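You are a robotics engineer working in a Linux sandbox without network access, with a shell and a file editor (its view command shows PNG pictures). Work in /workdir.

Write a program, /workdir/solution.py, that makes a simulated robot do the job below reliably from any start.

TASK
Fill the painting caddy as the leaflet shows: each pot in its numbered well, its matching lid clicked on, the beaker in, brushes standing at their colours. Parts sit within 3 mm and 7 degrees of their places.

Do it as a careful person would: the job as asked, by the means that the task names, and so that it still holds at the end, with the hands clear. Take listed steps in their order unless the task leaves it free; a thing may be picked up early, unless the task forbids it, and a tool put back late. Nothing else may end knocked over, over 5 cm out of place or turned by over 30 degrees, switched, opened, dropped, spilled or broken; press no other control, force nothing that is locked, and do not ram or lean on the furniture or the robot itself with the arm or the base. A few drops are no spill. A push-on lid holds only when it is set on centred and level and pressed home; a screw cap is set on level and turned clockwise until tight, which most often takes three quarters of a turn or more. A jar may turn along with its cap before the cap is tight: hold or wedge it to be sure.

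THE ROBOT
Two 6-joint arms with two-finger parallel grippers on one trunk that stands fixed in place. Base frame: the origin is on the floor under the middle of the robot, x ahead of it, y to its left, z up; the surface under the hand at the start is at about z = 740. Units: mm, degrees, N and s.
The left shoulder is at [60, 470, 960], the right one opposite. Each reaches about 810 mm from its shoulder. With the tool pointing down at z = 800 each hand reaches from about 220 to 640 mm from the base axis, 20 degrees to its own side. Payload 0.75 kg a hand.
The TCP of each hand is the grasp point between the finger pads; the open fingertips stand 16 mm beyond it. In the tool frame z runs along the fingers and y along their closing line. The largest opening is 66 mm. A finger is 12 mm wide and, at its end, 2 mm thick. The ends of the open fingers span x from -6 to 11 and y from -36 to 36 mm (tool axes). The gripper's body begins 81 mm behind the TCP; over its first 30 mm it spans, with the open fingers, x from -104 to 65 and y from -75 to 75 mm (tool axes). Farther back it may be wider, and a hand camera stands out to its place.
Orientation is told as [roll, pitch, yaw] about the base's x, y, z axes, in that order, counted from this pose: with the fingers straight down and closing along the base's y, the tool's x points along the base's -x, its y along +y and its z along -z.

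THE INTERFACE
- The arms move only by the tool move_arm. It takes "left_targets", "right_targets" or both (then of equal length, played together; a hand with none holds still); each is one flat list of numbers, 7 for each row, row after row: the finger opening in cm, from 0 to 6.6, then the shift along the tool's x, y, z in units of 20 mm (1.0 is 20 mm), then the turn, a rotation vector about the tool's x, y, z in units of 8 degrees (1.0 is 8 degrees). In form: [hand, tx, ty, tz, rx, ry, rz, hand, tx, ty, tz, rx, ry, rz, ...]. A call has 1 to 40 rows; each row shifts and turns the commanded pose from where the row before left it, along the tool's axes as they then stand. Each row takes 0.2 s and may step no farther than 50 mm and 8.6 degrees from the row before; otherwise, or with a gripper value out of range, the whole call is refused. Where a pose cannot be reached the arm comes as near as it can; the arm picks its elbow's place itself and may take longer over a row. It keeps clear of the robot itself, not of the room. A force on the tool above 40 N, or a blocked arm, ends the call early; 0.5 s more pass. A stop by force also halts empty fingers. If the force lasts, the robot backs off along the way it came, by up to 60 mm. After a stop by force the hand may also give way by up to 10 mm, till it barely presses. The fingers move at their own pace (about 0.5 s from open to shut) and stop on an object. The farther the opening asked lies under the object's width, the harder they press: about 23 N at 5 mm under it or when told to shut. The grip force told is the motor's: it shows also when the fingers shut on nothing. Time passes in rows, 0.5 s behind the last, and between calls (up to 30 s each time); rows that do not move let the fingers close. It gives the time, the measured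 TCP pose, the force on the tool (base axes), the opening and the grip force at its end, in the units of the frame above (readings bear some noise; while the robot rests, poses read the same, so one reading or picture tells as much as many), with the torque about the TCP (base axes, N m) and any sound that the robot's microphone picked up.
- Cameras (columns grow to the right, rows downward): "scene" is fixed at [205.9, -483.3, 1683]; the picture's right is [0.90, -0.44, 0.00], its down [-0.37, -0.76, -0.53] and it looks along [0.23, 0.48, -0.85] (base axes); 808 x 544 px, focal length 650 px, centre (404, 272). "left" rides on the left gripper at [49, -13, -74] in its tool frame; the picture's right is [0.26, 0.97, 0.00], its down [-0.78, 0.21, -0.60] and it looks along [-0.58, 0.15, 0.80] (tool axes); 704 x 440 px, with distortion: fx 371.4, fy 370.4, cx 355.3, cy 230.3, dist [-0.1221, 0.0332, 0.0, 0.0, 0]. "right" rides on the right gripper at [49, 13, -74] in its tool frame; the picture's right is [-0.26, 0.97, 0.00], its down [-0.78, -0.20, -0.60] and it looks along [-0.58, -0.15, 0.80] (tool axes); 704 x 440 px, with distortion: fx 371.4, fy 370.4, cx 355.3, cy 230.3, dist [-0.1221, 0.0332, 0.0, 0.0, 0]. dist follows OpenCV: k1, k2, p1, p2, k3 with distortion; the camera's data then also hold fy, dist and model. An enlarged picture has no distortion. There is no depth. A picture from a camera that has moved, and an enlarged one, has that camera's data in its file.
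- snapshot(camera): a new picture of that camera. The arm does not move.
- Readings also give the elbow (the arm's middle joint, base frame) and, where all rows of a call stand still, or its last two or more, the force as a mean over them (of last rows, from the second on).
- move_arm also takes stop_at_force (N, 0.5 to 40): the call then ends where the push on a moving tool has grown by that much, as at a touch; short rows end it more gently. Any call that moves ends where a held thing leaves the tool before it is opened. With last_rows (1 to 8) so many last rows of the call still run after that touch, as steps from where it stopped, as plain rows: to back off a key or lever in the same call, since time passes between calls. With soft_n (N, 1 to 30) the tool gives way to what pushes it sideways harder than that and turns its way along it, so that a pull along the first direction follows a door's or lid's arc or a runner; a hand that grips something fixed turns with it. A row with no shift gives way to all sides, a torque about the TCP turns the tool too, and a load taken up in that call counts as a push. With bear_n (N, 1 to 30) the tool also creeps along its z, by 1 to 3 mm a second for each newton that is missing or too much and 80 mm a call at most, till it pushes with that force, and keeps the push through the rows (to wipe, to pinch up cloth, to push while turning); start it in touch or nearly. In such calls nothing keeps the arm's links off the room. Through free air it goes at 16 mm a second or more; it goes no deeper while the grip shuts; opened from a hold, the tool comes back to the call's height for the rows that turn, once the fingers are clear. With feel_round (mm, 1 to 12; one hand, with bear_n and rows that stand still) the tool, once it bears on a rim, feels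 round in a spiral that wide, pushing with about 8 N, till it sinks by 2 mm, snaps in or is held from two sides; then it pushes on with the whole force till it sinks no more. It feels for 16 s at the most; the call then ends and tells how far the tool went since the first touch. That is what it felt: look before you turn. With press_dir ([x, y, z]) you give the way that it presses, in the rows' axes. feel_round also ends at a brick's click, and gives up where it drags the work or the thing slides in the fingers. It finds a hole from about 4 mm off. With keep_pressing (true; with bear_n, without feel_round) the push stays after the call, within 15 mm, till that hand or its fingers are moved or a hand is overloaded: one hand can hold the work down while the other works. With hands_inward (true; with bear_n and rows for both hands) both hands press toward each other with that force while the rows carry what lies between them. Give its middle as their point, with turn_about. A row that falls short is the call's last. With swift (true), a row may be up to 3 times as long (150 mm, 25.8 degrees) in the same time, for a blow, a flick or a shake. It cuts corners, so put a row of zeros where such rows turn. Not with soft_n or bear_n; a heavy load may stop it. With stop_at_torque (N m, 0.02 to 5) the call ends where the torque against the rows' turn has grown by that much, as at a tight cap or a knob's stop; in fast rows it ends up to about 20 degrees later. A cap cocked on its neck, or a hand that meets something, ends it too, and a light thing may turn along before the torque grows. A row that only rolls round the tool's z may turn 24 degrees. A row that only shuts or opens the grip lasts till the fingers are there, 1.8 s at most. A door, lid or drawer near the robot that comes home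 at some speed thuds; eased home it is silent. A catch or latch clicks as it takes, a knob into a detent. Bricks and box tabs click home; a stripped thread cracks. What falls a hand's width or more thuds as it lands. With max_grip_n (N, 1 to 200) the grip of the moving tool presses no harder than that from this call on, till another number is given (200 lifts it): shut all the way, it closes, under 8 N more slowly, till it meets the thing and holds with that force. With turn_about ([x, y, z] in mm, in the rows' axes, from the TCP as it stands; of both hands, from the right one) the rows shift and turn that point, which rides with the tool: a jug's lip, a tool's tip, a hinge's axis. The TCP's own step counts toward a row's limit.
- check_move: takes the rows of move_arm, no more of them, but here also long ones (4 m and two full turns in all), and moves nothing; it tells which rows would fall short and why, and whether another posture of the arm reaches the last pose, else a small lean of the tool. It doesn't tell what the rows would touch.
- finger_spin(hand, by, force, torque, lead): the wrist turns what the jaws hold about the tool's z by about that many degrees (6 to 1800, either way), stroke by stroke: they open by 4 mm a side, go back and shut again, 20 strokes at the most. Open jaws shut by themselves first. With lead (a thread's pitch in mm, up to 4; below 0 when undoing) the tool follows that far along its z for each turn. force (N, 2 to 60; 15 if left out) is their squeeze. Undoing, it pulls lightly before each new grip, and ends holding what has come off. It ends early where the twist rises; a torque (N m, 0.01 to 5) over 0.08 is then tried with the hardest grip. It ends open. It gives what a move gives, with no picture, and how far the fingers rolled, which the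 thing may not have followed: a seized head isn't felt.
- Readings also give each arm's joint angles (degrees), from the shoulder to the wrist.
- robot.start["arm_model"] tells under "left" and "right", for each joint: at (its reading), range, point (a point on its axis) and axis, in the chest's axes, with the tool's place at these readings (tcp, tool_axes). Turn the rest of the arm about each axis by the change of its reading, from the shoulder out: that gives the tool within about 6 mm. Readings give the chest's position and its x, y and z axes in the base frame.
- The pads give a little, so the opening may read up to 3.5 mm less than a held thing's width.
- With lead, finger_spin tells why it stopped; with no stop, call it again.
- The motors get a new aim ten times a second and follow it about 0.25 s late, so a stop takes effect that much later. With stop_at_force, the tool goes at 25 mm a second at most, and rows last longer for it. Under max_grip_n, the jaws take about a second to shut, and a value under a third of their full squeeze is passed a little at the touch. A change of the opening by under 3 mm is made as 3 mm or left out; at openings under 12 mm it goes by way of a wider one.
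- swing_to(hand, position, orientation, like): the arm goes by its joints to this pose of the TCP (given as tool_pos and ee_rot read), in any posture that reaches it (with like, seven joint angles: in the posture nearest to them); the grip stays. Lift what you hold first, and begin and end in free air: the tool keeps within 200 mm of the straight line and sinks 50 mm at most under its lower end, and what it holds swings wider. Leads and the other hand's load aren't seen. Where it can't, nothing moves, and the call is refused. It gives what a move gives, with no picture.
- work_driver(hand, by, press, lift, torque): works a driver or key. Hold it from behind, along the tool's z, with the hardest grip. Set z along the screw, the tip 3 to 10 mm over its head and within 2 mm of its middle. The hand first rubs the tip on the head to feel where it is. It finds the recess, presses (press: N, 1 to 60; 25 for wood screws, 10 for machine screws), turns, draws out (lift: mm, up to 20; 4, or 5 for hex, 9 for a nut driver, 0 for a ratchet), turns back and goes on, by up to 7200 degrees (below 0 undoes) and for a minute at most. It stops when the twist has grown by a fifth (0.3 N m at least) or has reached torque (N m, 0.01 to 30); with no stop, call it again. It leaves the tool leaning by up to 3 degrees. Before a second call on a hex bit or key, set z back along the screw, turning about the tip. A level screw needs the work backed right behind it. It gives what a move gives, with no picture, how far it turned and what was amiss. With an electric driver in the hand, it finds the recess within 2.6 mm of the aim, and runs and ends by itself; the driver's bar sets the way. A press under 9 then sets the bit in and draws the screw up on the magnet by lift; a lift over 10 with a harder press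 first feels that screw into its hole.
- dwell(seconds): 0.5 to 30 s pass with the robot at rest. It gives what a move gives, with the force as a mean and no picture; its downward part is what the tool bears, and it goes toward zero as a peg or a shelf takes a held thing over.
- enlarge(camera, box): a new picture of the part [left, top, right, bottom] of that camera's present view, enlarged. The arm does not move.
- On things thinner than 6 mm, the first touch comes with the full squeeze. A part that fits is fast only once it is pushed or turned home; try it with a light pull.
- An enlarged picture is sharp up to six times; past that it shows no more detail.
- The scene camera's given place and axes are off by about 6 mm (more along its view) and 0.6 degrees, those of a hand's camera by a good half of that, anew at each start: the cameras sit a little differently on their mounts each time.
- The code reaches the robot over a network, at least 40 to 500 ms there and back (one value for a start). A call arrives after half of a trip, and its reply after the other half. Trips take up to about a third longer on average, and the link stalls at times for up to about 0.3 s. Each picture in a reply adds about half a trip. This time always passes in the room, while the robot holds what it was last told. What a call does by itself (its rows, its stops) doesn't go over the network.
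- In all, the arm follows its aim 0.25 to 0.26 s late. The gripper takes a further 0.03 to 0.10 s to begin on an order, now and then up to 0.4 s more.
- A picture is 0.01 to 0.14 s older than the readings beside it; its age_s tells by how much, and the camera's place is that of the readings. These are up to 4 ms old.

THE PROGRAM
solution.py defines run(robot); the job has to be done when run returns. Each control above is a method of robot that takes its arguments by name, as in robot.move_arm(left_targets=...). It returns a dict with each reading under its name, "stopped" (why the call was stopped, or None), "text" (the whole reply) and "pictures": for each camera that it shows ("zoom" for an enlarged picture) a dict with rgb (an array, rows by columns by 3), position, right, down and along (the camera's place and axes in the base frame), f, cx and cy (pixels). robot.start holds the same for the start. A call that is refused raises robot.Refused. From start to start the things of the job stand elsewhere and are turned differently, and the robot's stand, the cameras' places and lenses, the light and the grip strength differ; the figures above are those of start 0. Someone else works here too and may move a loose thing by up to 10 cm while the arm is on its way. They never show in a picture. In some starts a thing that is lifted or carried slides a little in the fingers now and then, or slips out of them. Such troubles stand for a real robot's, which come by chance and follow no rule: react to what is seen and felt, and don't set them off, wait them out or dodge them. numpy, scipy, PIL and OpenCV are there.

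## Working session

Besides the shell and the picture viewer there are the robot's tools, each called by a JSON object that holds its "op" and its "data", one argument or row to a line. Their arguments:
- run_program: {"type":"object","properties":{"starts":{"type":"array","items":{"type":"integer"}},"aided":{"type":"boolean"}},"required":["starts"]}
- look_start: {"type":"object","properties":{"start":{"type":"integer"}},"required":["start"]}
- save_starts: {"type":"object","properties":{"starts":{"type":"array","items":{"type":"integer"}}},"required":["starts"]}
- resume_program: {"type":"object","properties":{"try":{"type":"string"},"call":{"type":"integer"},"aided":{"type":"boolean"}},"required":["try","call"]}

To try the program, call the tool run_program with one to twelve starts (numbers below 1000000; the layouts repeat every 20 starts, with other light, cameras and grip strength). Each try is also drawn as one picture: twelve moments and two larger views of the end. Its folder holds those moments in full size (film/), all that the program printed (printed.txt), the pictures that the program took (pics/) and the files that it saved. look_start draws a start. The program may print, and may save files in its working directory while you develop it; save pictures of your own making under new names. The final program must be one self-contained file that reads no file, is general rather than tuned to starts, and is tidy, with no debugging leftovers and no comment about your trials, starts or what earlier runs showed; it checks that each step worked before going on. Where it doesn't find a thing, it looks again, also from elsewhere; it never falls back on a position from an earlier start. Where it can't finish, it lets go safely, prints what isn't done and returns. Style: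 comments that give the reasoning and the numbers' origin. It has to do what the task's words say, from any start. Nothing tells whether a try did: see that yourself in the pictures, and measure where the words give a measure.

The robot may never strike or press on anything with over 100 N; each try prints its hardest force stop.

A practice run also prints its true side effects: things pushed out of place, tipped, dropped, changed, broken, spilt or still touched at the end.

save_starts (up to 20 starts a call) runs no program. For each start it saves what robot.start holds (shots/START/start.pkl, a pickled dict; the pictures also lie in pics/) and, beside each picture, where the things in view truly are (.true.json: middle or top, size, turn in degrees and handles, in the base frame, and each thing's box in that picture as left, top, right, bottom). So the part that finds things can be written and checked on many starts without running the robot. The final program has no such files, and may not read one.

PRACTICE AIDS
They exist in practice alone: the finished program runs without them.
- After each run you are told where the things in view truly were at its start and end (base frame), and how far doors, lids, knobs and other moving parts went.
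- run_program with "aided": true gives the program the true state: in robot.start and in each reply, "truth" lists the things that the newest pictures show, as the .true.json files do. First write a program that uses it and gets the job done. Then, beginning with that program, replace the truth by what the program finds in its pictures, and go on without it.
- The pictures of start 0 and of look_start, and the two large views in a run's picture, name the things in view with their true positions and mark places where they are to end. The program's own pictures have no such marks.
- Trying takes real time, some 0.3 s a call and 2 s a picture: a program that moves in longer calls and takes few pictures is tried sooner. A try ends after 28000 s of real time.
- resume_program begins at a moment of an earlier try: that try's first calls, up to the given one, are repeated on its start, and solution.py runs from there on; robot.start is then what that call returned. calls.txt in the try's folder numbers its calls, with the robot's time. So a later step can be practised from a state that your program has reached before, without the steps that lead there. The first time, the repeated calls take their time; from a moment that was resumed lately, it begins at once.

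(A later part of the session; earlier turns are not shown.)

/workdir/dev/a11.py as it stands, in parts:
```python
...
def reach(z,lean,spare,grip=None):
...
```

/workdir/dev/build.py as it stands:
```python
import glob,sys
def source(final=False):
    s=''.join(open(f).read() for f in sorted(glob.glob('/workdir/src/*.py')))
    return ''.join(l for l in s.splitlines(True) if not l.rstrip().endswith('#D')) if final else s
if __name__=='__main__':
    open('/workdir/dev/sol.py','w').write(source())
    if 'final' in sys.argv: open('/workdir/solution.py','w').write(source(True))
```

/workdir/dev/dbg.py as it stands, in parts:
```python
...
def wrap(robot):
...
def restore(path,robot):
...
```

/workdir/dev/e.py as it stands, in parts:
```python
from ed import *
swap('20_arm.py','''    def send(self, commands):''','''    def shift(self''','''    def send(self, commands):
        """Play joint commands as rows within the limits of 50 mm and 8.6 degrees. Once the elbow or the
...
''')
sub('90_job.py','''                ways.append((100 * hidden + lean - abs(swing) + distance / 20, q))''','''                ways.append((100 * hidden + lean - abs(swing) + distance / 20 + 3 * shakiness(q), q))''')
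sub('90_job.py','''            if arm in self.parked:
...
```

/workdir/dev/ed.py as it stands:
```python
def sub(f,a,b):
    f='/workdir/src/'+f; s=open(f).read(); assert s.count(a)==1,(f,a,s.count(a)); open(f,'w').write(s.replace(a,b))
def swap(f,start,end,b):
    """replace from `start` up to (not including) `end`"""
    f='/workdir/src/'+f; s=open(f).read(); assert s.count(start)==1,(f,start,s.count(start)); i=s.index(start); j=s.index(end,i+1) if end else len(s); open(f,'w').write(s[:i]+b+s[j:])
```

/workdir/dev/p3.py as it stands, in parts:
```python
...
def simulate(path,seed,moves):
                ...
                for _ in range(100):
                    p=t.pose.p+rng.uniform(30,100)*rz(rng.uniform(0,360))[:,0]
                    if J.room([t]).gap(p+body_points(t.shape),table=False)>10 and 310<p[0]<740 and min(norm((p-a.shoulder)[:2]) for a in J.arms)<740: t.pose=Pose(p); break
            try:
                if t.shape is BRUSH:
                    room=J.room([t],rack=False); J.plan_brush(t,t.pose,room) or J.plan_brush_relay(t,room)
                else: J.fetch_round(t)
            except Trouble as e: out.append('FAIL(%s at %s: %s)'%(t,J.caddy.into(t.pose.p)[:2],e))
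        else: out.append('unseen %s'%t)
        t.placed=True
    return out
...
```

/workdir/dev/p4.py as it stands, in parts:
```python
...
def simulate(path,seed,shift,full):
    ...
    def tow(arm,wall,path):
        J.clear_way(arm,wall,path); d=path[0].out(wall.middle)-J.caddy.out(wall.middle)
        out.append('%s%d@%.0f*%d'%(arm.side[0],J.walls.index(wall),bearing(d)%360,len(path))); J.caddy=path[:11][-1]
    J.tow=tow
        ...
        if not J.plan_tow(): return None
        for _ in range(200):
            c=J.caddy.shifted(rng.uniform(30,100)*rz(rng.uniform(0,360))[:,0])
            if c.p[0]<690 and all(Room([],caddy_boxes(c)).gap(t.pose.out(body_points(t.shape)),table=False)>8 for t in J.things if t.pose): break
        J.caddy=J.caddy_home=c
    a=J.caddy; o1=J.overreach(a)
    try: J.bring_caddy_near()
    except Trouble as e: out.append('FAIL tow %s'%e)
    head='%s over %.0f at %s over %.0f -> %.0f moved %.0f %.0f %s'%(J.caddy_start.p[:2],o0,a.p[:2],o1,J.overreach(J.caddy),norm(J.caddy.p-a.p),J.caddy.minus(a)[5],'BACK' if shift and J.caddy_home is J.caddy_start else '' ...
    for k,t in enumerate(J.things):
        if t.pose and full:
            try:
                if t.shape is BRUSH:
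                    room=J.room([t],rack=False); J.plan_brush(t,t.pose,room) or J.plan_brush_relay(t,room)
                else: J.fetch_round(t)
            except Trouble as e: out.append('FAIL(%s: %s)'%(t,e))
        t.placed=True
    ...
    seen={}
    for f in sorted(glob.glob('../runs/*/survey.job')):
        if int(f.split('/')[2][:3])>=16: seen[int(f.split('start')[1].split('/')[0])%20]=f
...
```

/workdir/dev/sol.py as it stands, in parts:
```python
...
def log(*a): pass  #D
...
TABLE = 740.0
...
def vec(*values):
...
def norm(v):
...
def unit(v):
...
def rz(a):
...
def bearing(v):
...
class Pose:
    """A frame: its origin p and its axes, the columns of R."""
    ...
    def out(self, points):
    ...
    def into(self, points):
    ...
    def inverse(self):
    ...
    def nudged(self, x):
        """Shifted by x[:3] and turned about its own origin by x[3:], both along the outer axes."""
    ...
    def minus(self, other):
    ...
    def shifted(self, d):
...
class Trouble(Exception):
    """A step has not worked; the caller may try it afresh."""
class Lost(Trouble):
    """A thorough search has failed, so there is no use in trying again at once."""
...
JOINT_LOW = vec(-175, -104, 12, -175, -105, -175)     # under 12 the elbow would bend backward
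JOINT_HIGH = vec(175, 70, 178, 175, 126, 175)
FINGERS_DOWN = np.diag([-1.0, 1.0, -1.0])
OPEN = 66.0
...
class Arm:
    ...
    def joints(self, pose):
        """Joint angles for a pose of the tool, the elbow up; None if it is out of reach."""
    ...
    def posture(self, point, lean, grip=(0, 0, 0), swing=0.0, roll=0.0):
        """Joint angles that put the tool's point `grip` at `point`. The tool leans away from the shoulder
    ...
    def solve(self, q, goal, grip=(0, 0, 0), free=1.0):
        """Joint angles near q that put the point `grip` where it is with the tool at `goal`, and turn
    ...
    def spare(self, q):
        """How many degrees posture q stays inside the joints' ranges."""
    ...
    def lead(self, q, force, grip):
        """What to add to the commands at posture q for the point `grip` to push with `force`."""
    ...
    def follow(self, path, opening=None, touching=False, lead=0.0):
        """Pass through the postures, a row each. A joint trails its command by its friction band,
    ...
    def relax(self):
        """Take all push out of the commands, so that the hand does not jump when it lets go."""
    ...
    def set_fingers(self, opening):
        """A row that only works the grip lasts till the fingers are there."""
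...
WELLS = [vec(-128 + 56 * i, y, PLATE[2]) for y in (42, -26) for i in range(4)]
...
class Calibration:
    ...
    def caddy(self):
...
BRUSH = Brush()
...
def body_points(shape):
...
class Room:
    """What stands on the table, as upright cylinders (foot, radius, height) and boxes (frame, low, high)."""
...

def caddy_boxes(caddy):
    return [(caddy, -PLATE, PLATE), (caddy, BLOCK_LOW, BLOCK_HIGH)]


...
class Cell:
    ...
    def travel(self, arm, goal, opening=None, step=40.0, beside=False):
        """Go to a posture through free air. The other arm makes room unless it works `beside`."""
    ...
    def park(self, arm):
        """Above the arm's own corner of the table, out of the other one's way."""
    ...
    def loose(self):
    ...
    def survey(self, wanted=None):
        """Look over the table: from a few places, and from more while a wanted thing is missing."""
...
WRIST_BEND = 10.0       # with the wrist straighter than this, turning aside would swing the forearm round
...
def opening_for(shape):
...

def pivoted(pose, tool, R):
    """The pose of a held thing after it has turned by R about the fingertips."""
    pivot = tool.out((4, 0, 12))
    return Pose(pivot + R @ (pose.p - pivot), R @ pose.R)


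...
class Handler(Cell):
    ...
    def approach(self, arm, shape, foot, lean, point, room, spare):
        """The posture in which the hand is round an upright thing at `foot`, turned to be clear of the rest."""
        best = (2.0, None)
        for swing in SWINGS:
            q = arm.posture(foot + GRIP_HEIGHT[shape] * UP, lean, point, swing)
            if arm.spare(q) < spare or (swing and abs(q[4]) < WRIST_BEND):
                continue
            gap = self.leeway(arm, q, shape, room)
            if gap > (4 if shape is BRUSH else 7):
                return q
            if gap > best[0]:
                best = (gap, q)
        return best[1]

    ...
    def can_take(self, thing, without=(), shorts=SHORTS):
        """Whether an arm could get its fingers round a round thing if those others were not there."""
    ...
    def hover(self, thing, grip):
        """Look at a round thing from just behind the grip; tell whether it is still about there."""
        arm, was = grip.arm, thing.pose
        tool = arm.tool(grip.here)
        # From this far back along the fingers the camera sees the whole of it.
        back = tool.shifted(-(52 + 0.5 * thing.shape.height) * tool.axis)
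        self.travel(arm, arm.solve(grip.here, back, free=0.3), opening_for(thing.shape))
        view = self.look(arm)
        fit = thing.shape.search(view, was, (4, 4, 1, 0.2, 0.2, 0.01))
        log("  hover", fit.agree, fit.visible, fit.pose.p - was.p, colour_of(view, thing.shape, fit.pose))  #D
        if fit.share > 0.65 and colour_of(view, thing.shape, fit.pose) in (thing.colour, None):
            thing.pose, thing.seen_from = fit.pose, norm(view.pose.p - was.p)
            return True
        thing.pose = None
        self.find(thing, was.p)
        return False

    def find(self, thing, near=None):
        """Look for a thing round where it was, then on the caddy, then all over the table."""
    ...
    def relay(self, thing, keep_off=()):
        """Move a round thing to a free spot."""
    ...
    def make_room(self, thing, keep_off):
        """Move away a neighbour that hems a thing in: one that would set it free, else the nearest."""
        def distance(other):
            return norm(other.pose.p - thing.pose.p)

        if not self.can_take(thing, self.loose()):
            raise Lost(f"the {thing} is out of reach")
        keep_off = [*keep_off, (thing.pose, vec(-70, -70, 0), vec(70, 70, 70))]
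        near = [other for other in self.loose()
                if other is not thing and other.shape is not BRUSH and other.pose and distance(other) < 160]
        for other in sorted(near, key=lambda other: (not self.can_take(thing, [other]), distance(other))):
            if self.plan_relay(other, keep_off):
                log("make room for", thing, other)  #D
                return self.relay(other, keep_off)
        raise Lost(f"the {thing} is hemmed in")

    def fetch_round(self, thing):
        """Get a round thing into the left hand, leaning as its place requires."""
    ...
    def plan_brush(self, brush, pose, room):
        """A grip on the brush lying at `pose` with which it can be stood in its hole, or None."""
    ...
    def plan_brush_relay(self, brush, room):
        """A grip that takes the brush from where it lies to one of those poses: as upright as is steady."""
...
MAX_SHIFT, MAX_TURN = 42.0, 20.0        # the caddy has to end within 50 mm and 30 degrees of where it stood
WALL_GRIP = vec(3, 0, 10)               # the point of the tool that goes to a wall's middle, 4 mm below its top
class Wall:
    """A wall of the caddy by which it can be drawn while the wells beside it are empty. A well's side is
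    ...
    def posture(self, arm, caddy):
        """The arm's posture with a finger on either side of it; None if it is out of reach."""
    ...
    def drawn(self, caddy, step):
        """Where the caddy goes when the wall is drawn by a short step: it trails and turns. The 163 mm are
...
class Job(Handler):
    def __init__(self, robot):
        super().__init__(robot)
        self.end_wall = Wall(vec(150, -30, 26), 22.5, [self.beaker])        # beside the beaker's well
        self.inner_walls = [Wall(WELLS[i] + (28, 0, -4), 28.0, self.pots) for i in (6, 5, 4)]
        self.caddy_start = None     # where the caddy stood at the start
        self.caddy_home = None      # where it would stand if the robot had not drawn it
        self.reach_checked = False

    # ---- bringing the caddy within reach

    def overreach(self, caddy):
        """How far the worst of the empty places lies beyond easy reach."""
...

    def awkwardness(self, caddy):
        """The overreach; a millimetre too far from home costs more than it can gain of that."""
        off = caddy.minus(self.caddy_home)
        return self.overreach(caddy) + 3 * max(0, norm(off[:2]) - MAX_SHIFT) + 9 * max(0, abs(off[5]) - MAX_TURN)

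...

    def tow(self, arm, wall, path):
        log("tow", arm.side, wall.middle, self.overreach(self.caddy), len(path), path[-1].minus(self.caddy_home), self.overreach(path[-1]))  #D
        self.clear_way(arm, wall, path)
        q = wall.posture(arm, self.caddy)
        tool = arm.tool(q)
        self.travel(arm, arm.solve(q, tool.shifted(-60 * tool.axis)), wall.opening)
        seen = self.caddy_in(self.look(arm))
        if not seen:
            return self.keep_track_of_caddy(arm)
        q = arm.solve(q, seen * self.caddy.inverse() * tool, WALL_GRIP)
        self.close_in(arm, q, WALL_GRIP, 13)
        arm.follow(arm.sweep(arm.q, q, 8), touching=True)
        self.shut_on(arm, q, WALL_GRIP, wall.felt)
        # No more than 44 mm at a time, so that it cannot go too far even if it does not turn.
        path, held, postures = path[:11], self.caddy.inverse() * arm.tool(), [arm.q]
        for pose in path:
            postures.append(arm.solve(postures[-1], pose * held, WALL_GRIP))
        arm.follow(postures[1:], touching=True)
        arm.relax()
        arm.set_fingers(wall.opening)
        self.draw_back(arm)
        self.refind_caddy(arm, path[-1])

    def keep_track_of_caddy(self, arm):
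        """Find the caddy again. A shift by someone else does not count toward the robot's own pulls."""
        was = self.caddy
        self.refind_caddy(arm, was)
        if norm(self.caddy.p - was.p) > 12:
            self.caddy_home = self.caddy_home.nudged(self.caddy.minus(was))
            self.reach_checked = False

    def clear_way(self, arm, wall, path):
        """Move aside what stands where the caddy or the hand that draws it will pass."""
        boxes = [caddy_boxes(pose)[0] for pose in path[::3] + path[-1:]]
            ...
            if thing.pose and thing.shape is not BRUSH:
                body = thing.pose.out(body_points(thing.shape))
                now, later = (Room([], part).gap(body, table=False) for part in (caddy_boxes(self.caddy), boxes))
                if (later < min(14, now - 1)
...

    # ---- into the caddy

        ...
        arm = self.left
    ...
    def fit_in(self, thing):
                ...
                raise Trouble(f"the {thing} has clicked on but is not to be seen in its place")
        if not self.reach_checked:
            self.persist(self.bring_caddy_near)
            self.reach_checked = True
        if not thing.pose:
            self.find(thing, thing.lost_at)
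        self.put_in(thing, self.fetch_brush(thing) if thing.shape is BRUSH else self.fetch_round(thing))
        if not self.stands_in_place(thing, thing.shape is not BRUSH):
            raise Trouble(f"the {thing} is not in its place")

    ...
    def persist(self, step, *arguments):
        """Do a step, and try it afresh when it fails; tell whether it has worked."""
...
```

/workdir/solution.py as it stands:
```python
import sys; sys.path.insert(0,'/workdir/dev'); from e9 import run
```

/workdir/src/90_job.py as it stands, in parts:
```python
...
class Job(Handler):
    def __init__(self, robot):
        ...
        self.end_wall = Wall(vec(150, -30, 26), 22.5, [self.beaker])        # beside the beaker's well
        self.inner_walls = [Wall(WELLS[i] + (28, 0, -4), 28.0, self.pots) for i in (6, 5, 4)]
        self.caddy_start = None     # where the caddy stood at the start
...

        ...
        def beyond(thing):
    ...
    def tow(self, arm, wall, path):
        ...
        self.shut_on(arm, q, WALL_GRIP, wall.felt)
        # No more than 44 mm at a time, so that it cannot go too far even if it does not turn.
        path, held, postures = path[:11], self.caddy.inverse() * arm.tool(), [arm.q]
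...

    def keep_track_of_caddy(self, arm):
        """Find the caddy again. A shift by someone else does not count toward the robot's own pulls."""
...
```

```bash
cd /workdir/dev; cat > /tmp/edit4.py <<'EOF'
from ed import *
sub('20_arm.py','''JOINT_HIGH = vec(175, 70, 178, 175, 126, 175)
''','''JOINT_HIGH = vec(175, 70, 168, 175, 126, 175)         # over 168 the wrist would meet the shoulder
''')
sub('90_job.py','''        self.reach_checked = False

    # ---- bringing''','''        self.pulls_left = 10        # if they do not help, the job goes on without

    # ---- bringing''')
swap('90_job.py','    def awkwardness(self','    def tow(self','''    def awkwardness(self, caddy, blocked):
        """The overreach, and what a blocked thing lacks of the 70 mm that a leaning hand needs beside it.
        A millimetre too far from home costs more than it can gain of these."""
        off = caddy.minus(self.caddy_home)
        cost = self.overreach(caddy) + 3 * max(0, norm(off[:2]) - MAX_SHIFT) + 9 * max(0, abs(off[5]) - MAX_TURN)
        return cost + sum(max(0, 70 - gap_to(thing, caddy_boxes(caddy))) for thing in blocked)

    def plan_tow(self, blocked):
        """An arm, a wall and the caddy's poses along the straight pull that helps most; None if no pull is
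        worth while. The end wall also turns the end that is far from both arms toward them, so an inner
        one serves only till that is within reach."""
        now = self.awkwardness(self.caddy, blocked)
        for wall, arm in itertools.product([self.end_wall] + self.inner_walls, (self.right, self.left)):
            q = wall.posture(arm, self.caddy)
            if now < 7 or q is None or any(thing.placed for thing in wall.beside):
                continue
            best, held = (now - 3, []), self.caddy.inverse() * arm.tool(q)
            for direction in range(105, 256, 15):
                path = [self.caddy]
                while len(path) < 22:
                    path.append(wall.drawn(path[-1], 4 * rz(direction)[:, 0]))
                    if arm.spare(arm.joints(path[-1] * held)) < 2:
                        break
                    cost = self.awkwardness(path[-1], blocked) + 0.05 * len(path)
                    if cost < best[0]:
                        best = (cost, path[1:])
            path = best[1]
            if wall is not self.end_wall:
                path = path[:2 + sum(self.end_wall.posture(self.right, pose) is None for pose in path)]
            if path:
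                return arm, wall, path
        return None

    def bring_caddy_near(self, thing):
        """Draw the caddy a little if its far places are out of easy reach, or if it keeps the hand from the
        thing. If someone has put it so far off that this is not enough, it goes back to where it stood."""
        while self.pulls_left:
            on_the_table = thing.shape is not BRUSH and thing.pose.p[2] < TABLE + 8
            blocked = [thing] if on_the_table and not self.can_take(thing, self.loose(), shorts=[0]) else []
            way = self.plan_tow(blocked)
            if not way and self.overreach(self.caddy) > 20:
                self.caddy_home = self.caddy_start
                way = self.plan_tow(blocked)
            if not way:
                return
            self.pulls_left -= 1
            self.tow(*way)

''')
sub('90_job.py','''        arm.follow(postures[1:], touching=True)
        arm.relax()
''','''        arm.follow(postures[1:], touching=True)
        # The caddy takes about 8 N to slide, and that holds the soft arm back by up to 20 mm.
        goal, way = arm.tool(postures[-1]).out(WALL_GRIP), unit(path[-1].out(wall.middle) - self.caddy.out(wall.middle))
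        for force in (2, 4, 6, 8, 10):
            log("  towed", force, goal - arm.tool().out(WALL_GRIP))  #D
            if (goal - arm.tool().out(WALL_GRIP)) @ way > 4:
                arm.follow(postures[-1:], touching=True, lead=arm.lead(postures[-1], force * way, WALL_GRIP))
        arm.relax()
''')
sub('90_job.py','''            self.caddy_home = self.caddy_home.nudged(self.caddy.minus(was))
            self.reach_checked = False
''','''            self.caddy_home = self.caddy_home.nudged(self.caddy.minus(was))
''')
swap('90_job.py','''                body = thing.pose.out(body_points(thing.shape))
                now, later''','    # ---- into the caddy','''                if (gap_to(thing, boxes) < min(14, gap_to(thing, caddy_boxes(self.caddy)) - 1)
                        or Room([(thing.pose.p, thing.shape.radius, thing.shape.height)], []).gap(hand) < 5):
                    self.relay(thing, boxes + [round_hand])

''')
sub('90_job.py','''        if not self.reach_checked:
            self.persist(self.bring_caddy_near)
            self.reach_checked = True
        if not thing.pose:
            self.find(thing, thing.lost_at)
''','''            self.find(thing, thing.lost_at)
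        self.bring_caddy_near(thing)
''')
sub('60_room.py','''def caddy_boxes(caddy):''','''def gap_to(thing, boxes):
    return Room([], boxes).gap(thing.pose.out(body_points(thing.shape)), table=False)


def caddy_boxes(caddy):''')
sub('80_job.py','''            raise Lost(f"the {thing} is out of reach")''','''            raise Trouble(f"the {thing} is out of reach")''')
sub('80_job.py','''            if arm.spare(q) < spare or (swing and abs(q[4]) < WRIST_BEND):
                continue
            gap = self.leeway''','''            if arm.spare(q) < spare or (swing and abs(q[4]) < WRIST_BEND):
                continue
            if arm.spare(arm.joints(standoff(arm.tool(q), shape))) < 0.7:       # near the shoulder
                continue
            gap = self.leeway''')
sub('80_job.py','''        arm, was = grip.arm, thing.pose
        tool = arm.tool(grip.here)
        # From this far back along the fingers the camera sees the whole of it.
        back = tool.shifted(-(52 + 0.5 * thing.shape.height) * tool.axis)
        self.travel(arm, arm.solve(grip.here, back, free=0.3), opening_for(thing.shape))
''','''        arm, was = grip.arm, thing.pose
        back = standoff(arm.tool(grip.here), thing.shape)
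        self.travel(arm, arm.solve(grip.here, back, free=0.3), opening_for(thing.shape))
''')
sub('80_job.py','''def pivoted(pose''','''def standoff(tool, shape):
    """The tool drawn back along its fingers till its camera sees the whole of a round thing between them."""
    return tool.shifted(-(52 + 0.5 * shape.height) * tool.axis)


def pivoted(pose''')
EOF
PYTHONPATH=. python3 /tmp/edit4.py; python3 build.py; python3 lint.py
cat > p5.py <<'EOF'
"""offline: the whole planner on the surveyed layouts; one thing is moved 50..100 mm as the hand comes"""
from sol import *
import sol,dbg,glob,pickle,sys,time
np.set_printoptions(precision=0,suppress=True,linewidth=220)
def load(path):
    J=dbg.restore(path,None); J.survey_views=None
    if isinstance(J.rack,list): J.rack=dict(zip(J.brushes,J.rack))
    N=Job.__new__(Job); N.__dict__.update(J.__dict__); J=N
    J.end_wall=Wall(vec(150,-30,26),22.5,[J.beaker]); J.inner_walls=[Wall(WELLS[i]+(28,0,-4),28.0,J.pots) for i in (6,5,4)]
    J.caddy_start=J.caddy_home=J.caddy; J.pulls_left=10
    return J
def simulate(path,seed,mode):
    rng=np.random.default_rng(seed); J=load(path); out=[]; walls=[J.end_wall]+J.inner_walls
    for t in J.things:
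        if t.pose: t.pose=t.pose.shifted(np.r_[rng.normal(0,1,2),0])
    victim=[J.things[rng.integers(17)] if mode==1 else 'caddy' if mode==2 else None, rng.integers(1,3)]
    cur=[]; info=['']
    def hover(t,g):
        if t is victim[0]:
            victim[1]-=1
            if victim[1]==0 or g.arm is J.left:
                victim[0]=None
                for _ in range(100):
                    p=t.pose.p+rng.uniform(50,100)*rz(rng.uniform(0,360))[:,0]
                    if J.room([t]).gap(p+body_points(t.shape),table=False)>12 and 270<p[0]<770 and not (p[0]>720 and -100<p[1]<250):
                        info[0]='%s %s->%s reach %.0f'%(t,t.pose.p[:2],p[:2],min(norm((p-a.shoulder)[:2]) for a in J.arms)); t.pose=Pose(p); return False
        return True
    J.hover=hover; J.reach_to=lambda t,g:None; J.take=lambda t,g:cur.append(t)
    def set_down(arm,q,spot): cur[-1].pose=Pose(spot)
    J.set_down=set_down
    sol.log=lambda *a: out.append('room') if a[0].startswith('make') else None
    def tow(arm,wall,path):
        J.clear_way(arm,wall,path); d=path[0].out(wall.middle)-J.caddy.out(wall.middle)
        if victim[0]=='caddy':
            victim[0]=None
            for _ in range(200):
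                c=J.caddy.shifted(rng.uniform(30,100)*rz(rng.uniform(0,360))[:,0])
                if c.p[0]<680 and all(gap_to(t,caddy_boxes(c))>12 for t in J.things if t.pose and not t.placed):
                    info[0]='caddy %s->%s'%(J.caddy.p[:2],c.p[:2]); J.caddy_home=J.caddy_home.nudged(c.minus(J.caddy)); J.caddy=c; return
        out.append('%s%d@%.0f*%d'%(arm.side[0],walls.index(wall),bearing(d)%360,len(path))); J.caddy=path[:11][-1]
    J.tow=tow; fail=False
    for t in J.things:
        if t.pose:
            for k in range(3):
                try:
                    J.bring_caddy_near(t)
                    if t.shape is BRUSH:
                        room=J.room([t],rack=False); J.plan_brush(t,t.pose,room) or J.plan_brush_relay(t,room)
                    else: J.fetch_round(t)
                    break
                except Trouble as e: why=str(e)
            else: out.append('FAIL(%s at %s, in caddy %s: %s)'%(t,t.pose.p[:2],J.caddy.into(t.pose.p)[:2],why)); fail=True
        else: out.append('unseen %s'%t)
        t.placed=True
    return fail,info[0],out,'moved %.0f %.0f'%(norm(J.caddy.p-J.caddy_home.p),J.caddy.minus(J.caddy_home)[5])
def layouts():
    seen={}
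    for f in sorted(glob.glob('../runs/*/survey.job')):
        if 16<=int(f.split('/')[2][:3])<=42: seen[int(f.split('start')[1].split('/')[0])%20]=f
    return sorted(seen.items())
if __name__=='__main__':
    a,b,mode=map(int,sys.argv[1:4]); n=bad=0
    for i,f in layouts():
        for seed in range(a,b):
            t0=time.time(); r=simulate(f,seed*100+i,mode); n+=bool(r[1]); bad+=r[0]
            if r[0] or not mode or len(sys.argv)>4: print(i,seed,*r[1:],'%.0fs'%(time.time()-t0),flush=True)
    print(bad,'of',n)
EOF
time python3 p5.py 0 1 0 | cut -c1-200
```

```text
2265 lines; longest 120 over 120: 0
unused def run
0 0  [] moved 0 0 2s
1 0  ['r0@135*5'] moved 15 -3 2s
2 0  [] moved 0 0 2s
3 0  ['r0@180*11'] moved 24 -8 2s
4 0  [] moved 0 0 2s
5 0  [] moved 0 0 2s
6 0  [] moved 0 0 3s
7 0  ['r0@105*4'] moved 15 -1 2s
8 0  [] moved 0 0 2s
9 0  [] moved 0 0 2s
10 0  ['r0@150*14'] moved 25 -7 2s
11 0  ['r0@195*15', 'r0@195*4'] moved 33 -10 2s
12 0  [] moved 0 0 2s
13 0  ['r0@105*10', 'r0@180*9'] moved 39 -9 2s
14 0  [] moved 0 0 2s
15 0  [] moved 0 0 2s
16 0  [] moved 0 0 2s
17 0  [] moved 0 0 2s
18 0  [] moved 0 0 2s
19 0  ['r0@180*19', 'r0@165*6'] moved 36 -12 2s
0 of 0
real	0m45.250s
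user	0m45.242s
sys	0m0.038s
```

```bash
cd /workdir/dev; export OMP_NUM_THREADS=1 OPENBLAS_NUM_THREADS=1; (python3 p5.py 0 9 1 > ../tmp/p5a.txt &  python3 p5.py 9 18 1 > ../tmp/p5b.txt; wait); cat ../tmp/p5a.txt ../tmp/p5b.txt | cut -c1-260
```

```text
5 0 orange lid [ 667. -112.]->[675. -23.] reach 761 ['r0@165*6', 'FAIL(orange lid at [675. -23.], in caddy [ 86. 164.]: the orange lid is out of reach)'] moved 13 -4 3s
7 6 black pot [666. 131.]->[710.  60.] reach 768 ['r0@105*4', 'FAIL(black pot at [710.  60.], in caddy [-41. 181.]: the black pot is out of reach)', 'r0@165*8'] moved 26 -7 3s
15 6 orange lid [ 660. -118.]->[ 749. -159.] reach 756 ['FAIL(orange lid at [ 749. -159.], in caddy [286. 168.]: the orange lid is out of reach)'] moved 0 0 2s
3 of 180
14 9 orange lid [ 692. -121.]->[693. -71.] reach 748 ['r0@165*11', 'FAIL(orange lid at [693. -71.], in caddy [132. 164.]: the orange lid is out of reach)'] moved 24 -8 2s
1 of 180
```

```bash
cd /workdir/dev; python3 - <<'EOF'
from ed import *
sub('90_job.py','lacks of the 70 mm that','lacks of the 90 mm that')
sub('90_job.py','max(0, 70 - gap_to','max(0, 90 - gap_to')
EOF
python3 build.py; export OMP_NUM_THREADS=1 OPENBLAS_NUM_THREADS=1; cat > p6.py <<'EOF'
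from p5 import *
a,b=map(int,sys.argv[1:3]); n=bad=0
print(simulate(dict(layouts())[14],914,1))
for i,f in layouts():
    if i in (1,3,7,10,11,13,19):
        for seed in range(a,b):
            r=simulate(f,seed*100+i,2); n+=1; bad+=r[0]
            if r[0]: print(i,seed,*r[1:],flush=True)
print(bad,'of',n)
EOF
(python3 p6.py 0 15 > ../tmp/p5a.txt &  python3 p6.py 15 30 > ../tmp/p5b.txt; wait); cat ../tmp/p5a.txt ../tmp/p5b.txt | cut -c1-300
```

```text
(False, 'orange lid [ 692. -121.]->[693. -71.] reach 748', ['r0@165*17', 'r0@150*6'], 'moved 36 -12')
0 of 105
(False, 'orange lid [ 692. -121.]->[693. -71.] reach 748', ['r0@165*17', 'r0@150*6'], 'moved 36 -12')
11 29 caddy [602. 104.]->[679. 108.] ['l3@210*14', 'l3@240*4', 'l3@180*21', 'l3@180*10', 'r0@225*6', 'FAIL(teal brush at [ 359. -268.], in caddy [ 169. -369.]: the teal brush is out of reach or hemmed in)', 'FAIL(white brush at [ 335. -304.], in caddy [ 185. -410.]: the white brush is out of reach o
1 of 105
```

```bash
cd /workdir/dev; grep "DUMP survey" ../runs/042_start4030/log.txt; cat > e16.py <<'EOF'
import dbg,sol,traceback,time
from sol import *
def run(robot):
    robot=dbg.wrap(robot); J=dbg.restore('/workdir/runs/042_start4030/survey.job',robot); sol.dump=dbg.dump
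    J.pulls_left=10
    try:
        for arm,wall,d,n in ((J.left,J.inner_walls[0],210,6),(J.left,J.inner_walls[1],165,5),(J.left,J.inner_walls[2],195,5),(J.right,J.end_wall,105,8),(J.right,J.end_wall,240,8),(J.left,J.end_wall,180,5)):
            path=[J.caddy]
            for _ in range(n): path.append(wall.drawn(path[-1],4*rz(d)[:,0]))
            if wall.posture(arm,J.caddy) is None: sol.log('no reach',arm.side,wall.middle); continue
            was=J.caddy
            sol.log('RESULT',J.persist(J.tow,arm,wall,path[1:]),'planned',path[-1].minus(was),'got',J.caddy.minus(was))
        for a in J.arms: J.park(a)
    except Exception: sol.log('FAILED',traceback.format_exc())
EOF
echo "import sys; sys.path.insert(0,'/workdir/dev'); from e16 import run" > ../solution.py
```

```text
[70] DUMP survey
```

{"op": "resume_program", "data": {
  "try": "042_start4030",
  "call": 70
}}

```text
start 4030: the program ran to its end; ended at 288 s after 121 calls; force stops 0; side effects: none; picture: runs/043_start4030/film.png
truly, at the start (base frame, mm): painting caddy middle [628.0, 90.0, 764.0], turned -91.0 degrees; yellow paint pot middle [545.0, 383.0, 758.0], turned -77.0 degrees; orange paint pot middle [443.0, 460.0, 758.0], turned -118.0 degrees; red paint pot middle [580.0, 527.0, 758.0], turned -34.0 degrees; pink paint pot middle [449.0, 217.0, 758.0], turned -127.0 degrees; purple paint pot middle [343.0, 469.0, 758.0], turned -132.0 degrees; blue paint pot middle [618.0, 450.0, 758.0], turned -84.0 degrees; green paint pot middle [450.0, 368.0, 758.0], turned -143.0 degrees; black paint pot middle [492.0, 307.0, 758.0], turned -74.0 degrees; rinse beaker middle [766.0, 301.0, 775.0], turned -98.0 degrees; teal class brush middle [560.0, -314.0, 756.0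], turned -121.0 degrees; white class brush middle [538.0, -352.0, 756.0], turned -121.0 degrees; orange class brush middle [583.0, -276.0, 756.0], turned -121.0 degrees; yellow pot lid middle [503.0, -56.0, 745.0], turned -71.0 degrees; orange pot lid middle [679.0, -111.0, 745.0], turned -83.0 degrees; red pot lid middle [328.0, -35.0, 745.0], turned -84.0 degrees
truly, at the end (base frame, mm): painting caddy middle [570.0, 95.0, 764.0], turned -89.0 degrees; yellow paint pot middle [545.0, 383.0, 758.0], turned -77.0 degrees; orange paint pot middle [443.0, 460.0, 758.0], turned -118.0 degrees; red paint pot middle [580.0, 527.0, 758.0], turned -34.0 degrees; purple paint pot middle [343.0, 469.0, 758.0], turned -132.0 degrees; blue paint pot middle [618.0, 450.0, 758.0], turned -84.0 degrees; green paint pot middle [450.0, 368.0, 758.0], turned -143.0 degrees; rinse beaker middle [766.0, 301.0, 775.0], turned -98.0 degrees; teal class brush middle [560.0, -314.0, 756.0], turned -121.0 degrees; white class brush middle [538.0, -352.0, 756.0], turned -121.0 degrees; orange class brush middle [583.0, -276.0, 756.0], turned -121.0 degrees; yellow pot lid middle [405.0, 19.0, 745.0], turned -60.0 degrees; orange pot lid middle [344.0, 39.0, 745.0], turned -53.0 degrees; red pot lid middle [328.0, -35.0, 745.0], turned -84.0 degrees; pink pot lid middle [554.0, -184.0, 745.0], turned -99.0 degrees; purple pot lid middle [636.0, -181.0, 745.0], turned -120.0 degrees
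A step has not worked: stopped in row 8 (right hand): the held thing left the tool; the commanded pose is now the measured one.
```

```bash
cd /workdir; grep -v -E "hover|close|hold|pushed 1.5" runs/043_start4030/log.txt | cut -c1-200
```

```text
[0] tow left [ 12. -26.  26.] 31.69236355098633 6 [-20.82 -11.93   0.     0.     0.     0.16] 21.768809443422242
[0] relay yellow lid right [400.  20. 740.] 0
[8]   shut [ 0.83 -0.6  -0.21] 35.4
[16] relay orange lid right [340.  40. 740.] 0
[25]   shut [-0.72  0.15  0.64] 35.4
[41]   caddy_in 245 249 [-0.03 -0.09 -0.21  0.1  -0.12 -0.02]
[45]   shut [ 0.43  0.27 -0.31] 26.6
[46]   towed 2 [-10.97 -13.07  -0.17]
[47]   towed 4 [ -9.4  -12.77  -0.17]
[48]   towed 6 [ -7.88 -11.95   0.01]
[49]   towed 8 [-6.13 -9.86 -0.08]
[50]   towed 10 [-5.18 -8.2   0.13]
[56] caddy 482 483 [ 1.13  5.98  0.01  0.11 -0.02  1.52]
[56] RESULT True planned [-20.82 -11.93   0.     0.     0.     0.16] got [-19.71  -6.22  -0.02   0.     0.     1.65]
[56] tow left [-44. -26.  26.] 19.48359086928292 5 [-37.98  -0.4   -0.02   0.     0.     3.03] 1.4554976587869533
[58]   caddy_in 214 219 [ 0.74  0.09 -0.11  0.07 -0.19 -0.01]
[62]   shut [-0.46  0.02 -0.81] 25.3
[63]   towed 2 [-4.27 -1.32 -0.58]
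[63]   towed 4 [-4.27 -1.32 -0.58]
[63]   towed 6 [-4.27 -1.32 -0.58]
[63]   towed 8 [-4.27 -1.32 -0.58]
[63]   towed 10 [-4.27 -1.32 -0.58]
[68] caddy 483 485 [ 5.19  1.62  0.01  0.02 -0.05  0.85]
[68] RESULT True planned [-18.27   5.82   0.     0.     0.     1.38] got [-13.19   7.4   -0.01   0.     0.     2.22]
[68] tow left [-100.  -26.   26.] 4.70325797662349 5 [-46.8   -2.19  -0.02   0.     0.     7.04] 0
[70]   caddy_in 178 183 [ 0.25 -0.28 -0.08  0.04 -0.12  0.01]
[79]   shut [ 0.12  0.14 -1.08] 24.6
[80]   towed 2 [-5.43 -4.61 -0.3 ]
[81]   towed 4 [-3.26 -4.21 -0.19]
[82]   towed 6 [-1.61 -3.6  -0.33]
[82]   towed 8 [-1.61 -3.6  -0.33]
[82]   towed 10 [-1.61 -3.6  -0.33]
[87] caddy 482 485 [ 2.53  4.33 -0.06  0.05 -0.04  1.  ]
[87] RESULT True planned [-13.89  -3.36   0.     0.     0.     3.17] got [-11.42   0.83  -0.01   0.     0.     4.16]
[87] tow right [150. -30.  26.] 0.38859536173458764 8 [-47.42  32.43  -0.03   0.     0.     6.09] 14.45695318885123
[90]   caddy_in 155 162 [-0.77  0.86  0.03 -0.07  0.16  0.01]
[96]   shut [-1.31 -1.27  1.46] 20.2
[97] HEARD None STOP stopped in row 8 (right hand): the held thing left the tool; the commanded pose is now the measured one []
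[97] TROUBLE stopped in row 8 (right hand): the held thing left the tool; the commanded pose is now the measured one
[101] tow right [150. -30.  26.] 0.38859536173458764 8 [-47.42  32.43  -0.03   0.     0.     6.09] 14.45695318885123
[103]   caddy_in 22 170 [ 1.55 -1.7  -1.73  0.21  0.36  0.44]
[105] caddy 478 483 [ 3.07 27.56  0.75  0.12  0.16 -3.76]
[105] RESULT True planned [-3.1  30.42  0.    0.    0.   -1.95] got [ 3.4  27.18  0.09  0.    0.   -3.79]
[105] tow right [150. -30.  26.] 13.98874796548796 8 [-55.06 -26.55  -0.03   0.     0.     6.04] 0
[108]   caddy_in 165 178 [-1.09  1.16 -0.23 -0.11  0.2  -0.01]
[113]   shut [-0.28  0.4   1.13] 20.2
[114]   towed 2 [ 3.32 -6.9   0.53]
[115]   towed 4 [ 4.29 -5.79  0.7 ]
[115]   towed 6 [ 4.29 -5.79  0.7 ]
[115]   towed 8 [ 4.29 -5.79  0.7 ]
[115]   towed 10 [ 4.29 -5.79  0.7 ]
[120] caddy 486 490 [-5.48  5.05  0.43  0.12  0.03 -0.2 ]
[120] RESULT True planned [-10.74 -28.56   0.     0.     0.    -2.  ] got [-16.2  -23.93  -0.02   0.     0.    -2.22]
[120] no reach left [150. -30.  26.]
```

```bash
cd /workdir/dev; cat > /tmp/edit5.py <<'EOF'
from ed import *
sub('90_job.py','for direction in range(105, 256, 15):','for direction in range(135, 241, 15):       # pushed along its length, it would slip from one pad')
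sub('90_job.py','(28, 0, -4), 28.0, self.pots)','(28, 0, -4), 27.0, self.pots)')
sub('90_job.py','if not way and self.overreach(self.caddy) > 20:','if not way and self.overreach(self.caddy) > 12:')
swap('90_job.py','''        # No more than 44 mm at a time''','''        arm.relax()
        arm.set_fingers(wall.opening)''','''        path = path[:11]        # 44 mm at a time, so that it cannot go too far even if it does not turn
        try:
            self.pull(arm, path)
        except Trouble as trouble:
            log("TROUBLE in pull", trouble)  #D
            print(f"A pull on the caddy has ended early: {trouble}.")
''')
sub('90_job.py','''    def keep_track_of_caddy(self, arm):''','''    def pull(self, arm, path):
        """Take the gripped caddy along its path. It needs about 8 N to slide, and that holds the soft arm
        back by up to 20 mm, so at the end the pull grows till the hand is there."""
        held, postures = self.caddy.inverse() * arm.tool(), [arm.q]
        for pose in path:
            postures.append(arm.solve(postures[-1], pose * held, WALL_GRIP))
        start, goal = (arm.tool(q).out(WALL_GRIP) for q in (postures[0], postures[-1]))
        arm.follow(postures[1:], touching=True)
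        way = unit(goal - start)
        for force in (2, 4, 6, 8, 10):
            if (goal - arm.tool().out(WALL_GRIP)) @ way > 4:
                arm.follow(postures[-1:], touching=True, lead=arm.lead(postures[-1], force * way, WALL_GRIP))
                log("  towed", force, goal - arm.tool().out(WALL_GRIP))  #D

    def keep_track_of_caddy(self, arm):''')
EOF
PYTHONPATH=. python3 /tmp/edit5.py; python3 build.py; python3 lint.py; export OMP_NUM_THREADS=1 OPENBLAS_NUM_THREADS=1; python3 p5.py 0 1 0 | grep "@" | cut -c1-200; (python3 p6.py 0 15 > ../tmp/p5a.txt &  python3 p6.py 15 30 > ../tmp/p5b.txt; wait); cat ../tmp/p5a.txt ../tmp/p5b.txt | cut -c1-300; sed -n '/^MAX_SHIFT/,/into the caddy/p' ../src/90_job.py
```

```text
2273 lines; longest 120 over 120: 0
unused def run
1 0  ['r0@135*5'] moved 15 -3 2s
3 0  ['r0@180*11'] moved 24 -8 3s
7 0  ['r0@135*4'] moved 11 -2 2s
10 0  ['r0@150*14'] moved 25 -7 3s
11 0  ['r0@195*15', 'r0@195*4'] moved 33 -10 2s
13 0  ['r0@135*11'] moved 30 -7 3s
19 0  ['r0@180*19', 'r0@165*6'] moved 36 -12 2s
(False, 'orange lid [ 692. -121.]->[693. -71.] reach 748', ['r0@165*17', 'r0@150*6'], 'moved 36 -12')
0 of 105
(False, 'orange lid [ 692. -121.]->[693. -71.] reach 748', ['r0@165*17', 'r0@150*6'], 'moved 36 -12')
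11 29 caddy [602. 104.]->[679. 108.] ['l3@210*14', 'l3@240*4', 'l3@180*21', 'l3@180*10', 'r0@225*6', 'FAIL(teal brush at [ 359. -268.], in caddy [ 169. -369.]: the teal brush is out of reach or hemmed in)', 'FAIL(white brush at [ 335. -304.], in caddy [ 185. -410.]: the white brush is out of reach o
1 of 105
MAX_SHIFT, MAX_TURN = 42.0, 20.0        # the caddy has to end within 50 mm and 30 degrees of where it stood
WALL_GRIP = vec(3, 0, 10)               # the point of the tool that goes to a wall's middle, 4 mm below its top


class Wall:
    """A wall of the caddy by which it can be drawn while the wells beside it are empty. A well's side is
    hollow, so the pads feel the wall thicker than it is at its middle."""

    def __init__(self, middle, felt, beside):
        self.middle, self.felt, self.beside = middle, felt, beside
        self.opening = felt + 15

    def posture(self, arm, caddy):
        """The arm's posture with a finger on either side of it; None if it is out of reach."""
        for lean in range(9, 48, 3):
            R = caddy.R @ rz(90) @ ry(180 - lean)
            q = arm.joints(Pose(caddy.out(self.middle) - R @ WALL_GRIP, R))
            if arm.spare(q) > 3:
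                return q
        return None

    def drawn(self, caddy, step):
        """Where the caddy goes when the wall is drawn by a short step: it trails and turns. The 163 mm are
        the measured radius at which the table's friction acts on it."""
        lever = cross(UP, caddy.R @ self.middle) / 163
        shift = np.linalg.solve(np.eye(3) + np.outer(lever, lever), step)
        return Pose(caddy.p + shift, rz(lever @ shift / 163 / DEG) @ caddy.R)


class Job(Handler):

    def __init__(self, robot):
        super().__init__(robot)
        self.end_wall = Wall(vec(150, -30, 26), 22.5, [self.beaker])        # beside the beaker's well
        self.inner_walls = [Wall(WELLS[i] + (28, 0, -4), 27.0, self.pots) for i in (6, 5, 4)]
        self.caddy_start = None     # where the caddy stood at the start
        self.caddy_home = None      # where it would stand if the robot had not drawn it
        self.pulls_left = 10        # if they do not help, the job goes on without

    # ---- bringing the caddy within reach

    def overreach(self, caddy):
        """How far the worst of the empty places lies beyond easy reach."""
        def beyond(thing):
            arm = self.right if thing.shape is BRUSH else self.left
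            return norm((caddy.out(thing.place) - arm.shoulder)[:2]) - EASY_REACH[thing.shape]

        return max(0, *(beyond(thing) for thing in self.things if not thing.placed))

    def awkwardness(self, caddy, blocked):
        """The overreach, and what a blocked thing lacks of the 90 mm that a leaning hand needs beside it.
        A millimetre too far from home costs more than it can gain of these."""
        off = caddy.minus(self.caddy_home)
        cost = self.overreach(caddy) + 3 * max(0, norm(off[:2]) - MAX_SHIFT) + 9 * max(0, abs(off[5]) - MAX_TURN)
        return cost + sum(max(0, 90 - gap_to(thing, caddy_boxes(caddy))) for thing in blocked)

    def plan_tow(self, blocked):
        """An arm, a wall and the caddy's poses along the straight pull that helps most; None if no pull is
        worth while. The end wall also turns the end that is far from both arms toward them, so an inner
        one serves only till that is within reach."""
        now = self.awkwardness(self.caddy, blocked)
        for wall, arm in itertools.product([self.end_wall] + self.inner_walls, (self.right, self.left)):
            q = wall.posture(arm, self.caddy)
            if now < 7 or q is None or any(thing.placed for thing in wall.beside):
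                continue
            best, held = (now - 3, []), self.caddy.inverse() * arm.tool(q)
            for direction in range(135, 241, 15):       # pushed along its length, it would slip from one pad
                path = [self.caddy]
                while len(path) < 22:
                    path.append(wall.drawn(path[-1], 4 * rz(direction)[:, 0]))
                    if arm.spare(arm.joints(path[-1] * held)) < 2:
                        break
                    cost = self.awkwardness(path[-1], blocked) + 0.05 * len(path)
                    if cost < best[0]:
                        best = (cost, path[1:])
            path = best[1]
            if wall is not self.end_wall:
                path = path[:2 + sum(self.end_wall.posture(self.right, pose) is None for pose in path)]
            if path:
                return arm, wall, path
        return None

    def bring_caddy_near(self, thing):
        """Draw the caddy a little if its far places are out of easy reach, or if it keeps the hand from the
        thing. If someone has put it so far off that this is not enough, it goes back to where it stood."""
        while self.pulls_left:
            on_the_table = thing.shape is not BRUSH and thing.pose.p[2] < TABLE + 8
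            blocked = [thing] if on_the_table and not self.can_take(thing, self.loose(), shorts=[0]) else []
            way = self.plan_tow(blocked)
            if not way and self.overreach(self.caddy) > 12:
                self.caddy_home = self.caddy_start
                way = self.plan_tow(blocked)
            if not way:
                return
            self.pulls_left -= 1
            self.tow(*way)

    def tow(self, arm, wall, path):
        log("tow", arm.side, wall.middle, self.overreach(self.caddy), len(path), path[-1].minus(self.caddy_home), self.overreach(path[-1]))  #D
        self.clear_way(arm, wall, path)
        q = wall.posture(arm, self.caddy)
        tool = arm.tool(q)
        self.travel(arm, arm.solve(q, tool.shifted(-60 * tool.axis)), wall.opening)
        seen = self.caddy_in(self.look(arm))
        if not seen:
            return self.keep_track_of_caddy(arm)
        q = arm.solve(q, seen * self.caddy.inverse() * tool, WALL_GRIP)
        self.close_in(arm, q, WALL_GRIP, 13)
        arm.follow(arm.sweep(arm.q, q, 8), touching=True)
        self.shut_on(arm, q, WALL_GRIP, wall.felt)
        path = path[:11]        # 44 mm at a time, so that it cannot go too far even if it does not turn
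        try:
            self.pull(arm, path)
        except Trouble as trouble:
            log("TROUBLE in pull", trouble)  #D
            print(f"A pull on the caddy has ended early: {trouble}.")
        arm.relax()
        arm.set_fingers(wall.opening)
        self.draw_back(arm)
        self.refind_caddy(arm, path[-1])

    def pull(self, arm, path):
        """Take the gripped caddy along its path. It needs about 8 N to slide, and that holds the soft arm
        back by up to 20 mm, so at the end the pull grows till the hand is there."""
        held, postures = self.caddy.inverse() * arm.tool(), [arm.q]
        for pose in path:
            postures.append(arm.solve(postures[-1], pose * held, WALL_GRIP))
        start, goal = (arm.tool(q).out(WALL_GRIP) for q in (postures[0], postures[-1]))
        arm.follow(postures[1:], touching=True)
        way = unit(goal - start)
        for force in (2, 4, 6, 8, 10):
            if (goal - arm.tool().out(WALL_GRIP)) @ way > 4:
                arm.follow(postures[-1:], touching=True, lead=arm.lead(postures[-1], force * way, WALL_GRIP))
                log("  towed", force, goal - arm.tool().out(WALL_GRIP))  #D

    def keep_track_of_caddy(self, arm):
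        """Find the caddy again. A shift by someone else does not count toward the robot's own pulls."""
        was = self.caddy
        self.refind_caddy(arm, was)
        if norm(self.caddy.p - was.p) > 12:
            self.caddy_home = self.caddy_home.nudged(self.caddy.minus(was))

    def clear_way(self, arm, wall, path):
        """Move aside what stands where the caddy or the hand that draws it will pass."""
        boxes = [caddy_boxes(pose)[0] for pose in path[::3] + path[-1:]]
        held = self.caddy.inverse() * arm.tool(wall.posture(arm, self.caddy))
        hand = np.vstack([(pose * held).out(hand_points(arm, wall.opening)) for pose in [self.caddy] + path])
        round_hand = (path[-1], wall.middle - (30, 100, 26), wall.middle + (50, 30, 4))
        for thing in self.loose():
            if thing.pose and thing.shape is not BRUSH:
                if (gap_to(thing, boxes) < min(14, gap_to(thing, caddy_boxes(self.caddy)) - 1)
                        or Room([(thing.pose.p, thing.shape.radius, thing.shape.height)], []).gap(hand) < 5):
                    self.relay(thing, boxes + [round_hand])

    # ---- into the caddy
```

```bash
cd /workdir/dev; python3 - <<'EOF'
from ed import *
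sub('90_job.py','return max(0, *(beyond(thing) for thing in self.things if not thing.placed))','return max([0] + [beyond(thing) for thing in self.things if not thing.placed])')
EOF
python3 build.py; cd ..; for f in runs/0{2,3,4}*/log.txt; do if grep -q "DUMP survey" $f; then s=$(grep -E "TROUBLE.*(slipped|left the tool|not in the fingers)" $f | cut -c1-90 | head -3 | tr '\n' ';'); [ -n "$s" ] && echo "$(basename $(dirname $f)) $(grep -E 'DONE' $f | cut -c1-40) $s"; fi; done; ls runs/0{2,3,4}*/survey.job | wc -l; echo "import sys; sys.path.insert(0,'/workdir/dev'); from e9 import run" > solution.py
```

```text
029_start3007 [874] NOT DONE ['orange brush'] [460] TROUBLE the purple lid is not in the fingers as it should be;
032_start3015 [733] DONE [] [661] TROUBLE stopped in row 3 (right hand): the held thing left the tool; the commanded p;
033_start3015 [923] NOT DONE ['red pot', 'red lid'] [316] TROUBLE in recovery the red lid is not in the fingers as it should be;[320] TROUBLE in recovery the red lid is not in the fingers as it should be;[324] TROUBLE in recovery the red lid is not in the fingers as it should be;
036_start3030 [812] DONE [] [257] TROUBLE the pink pot is not in the fingers as it should be;[278] TROUBLE the pink pot is not in the fingers as it should be;
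88
```

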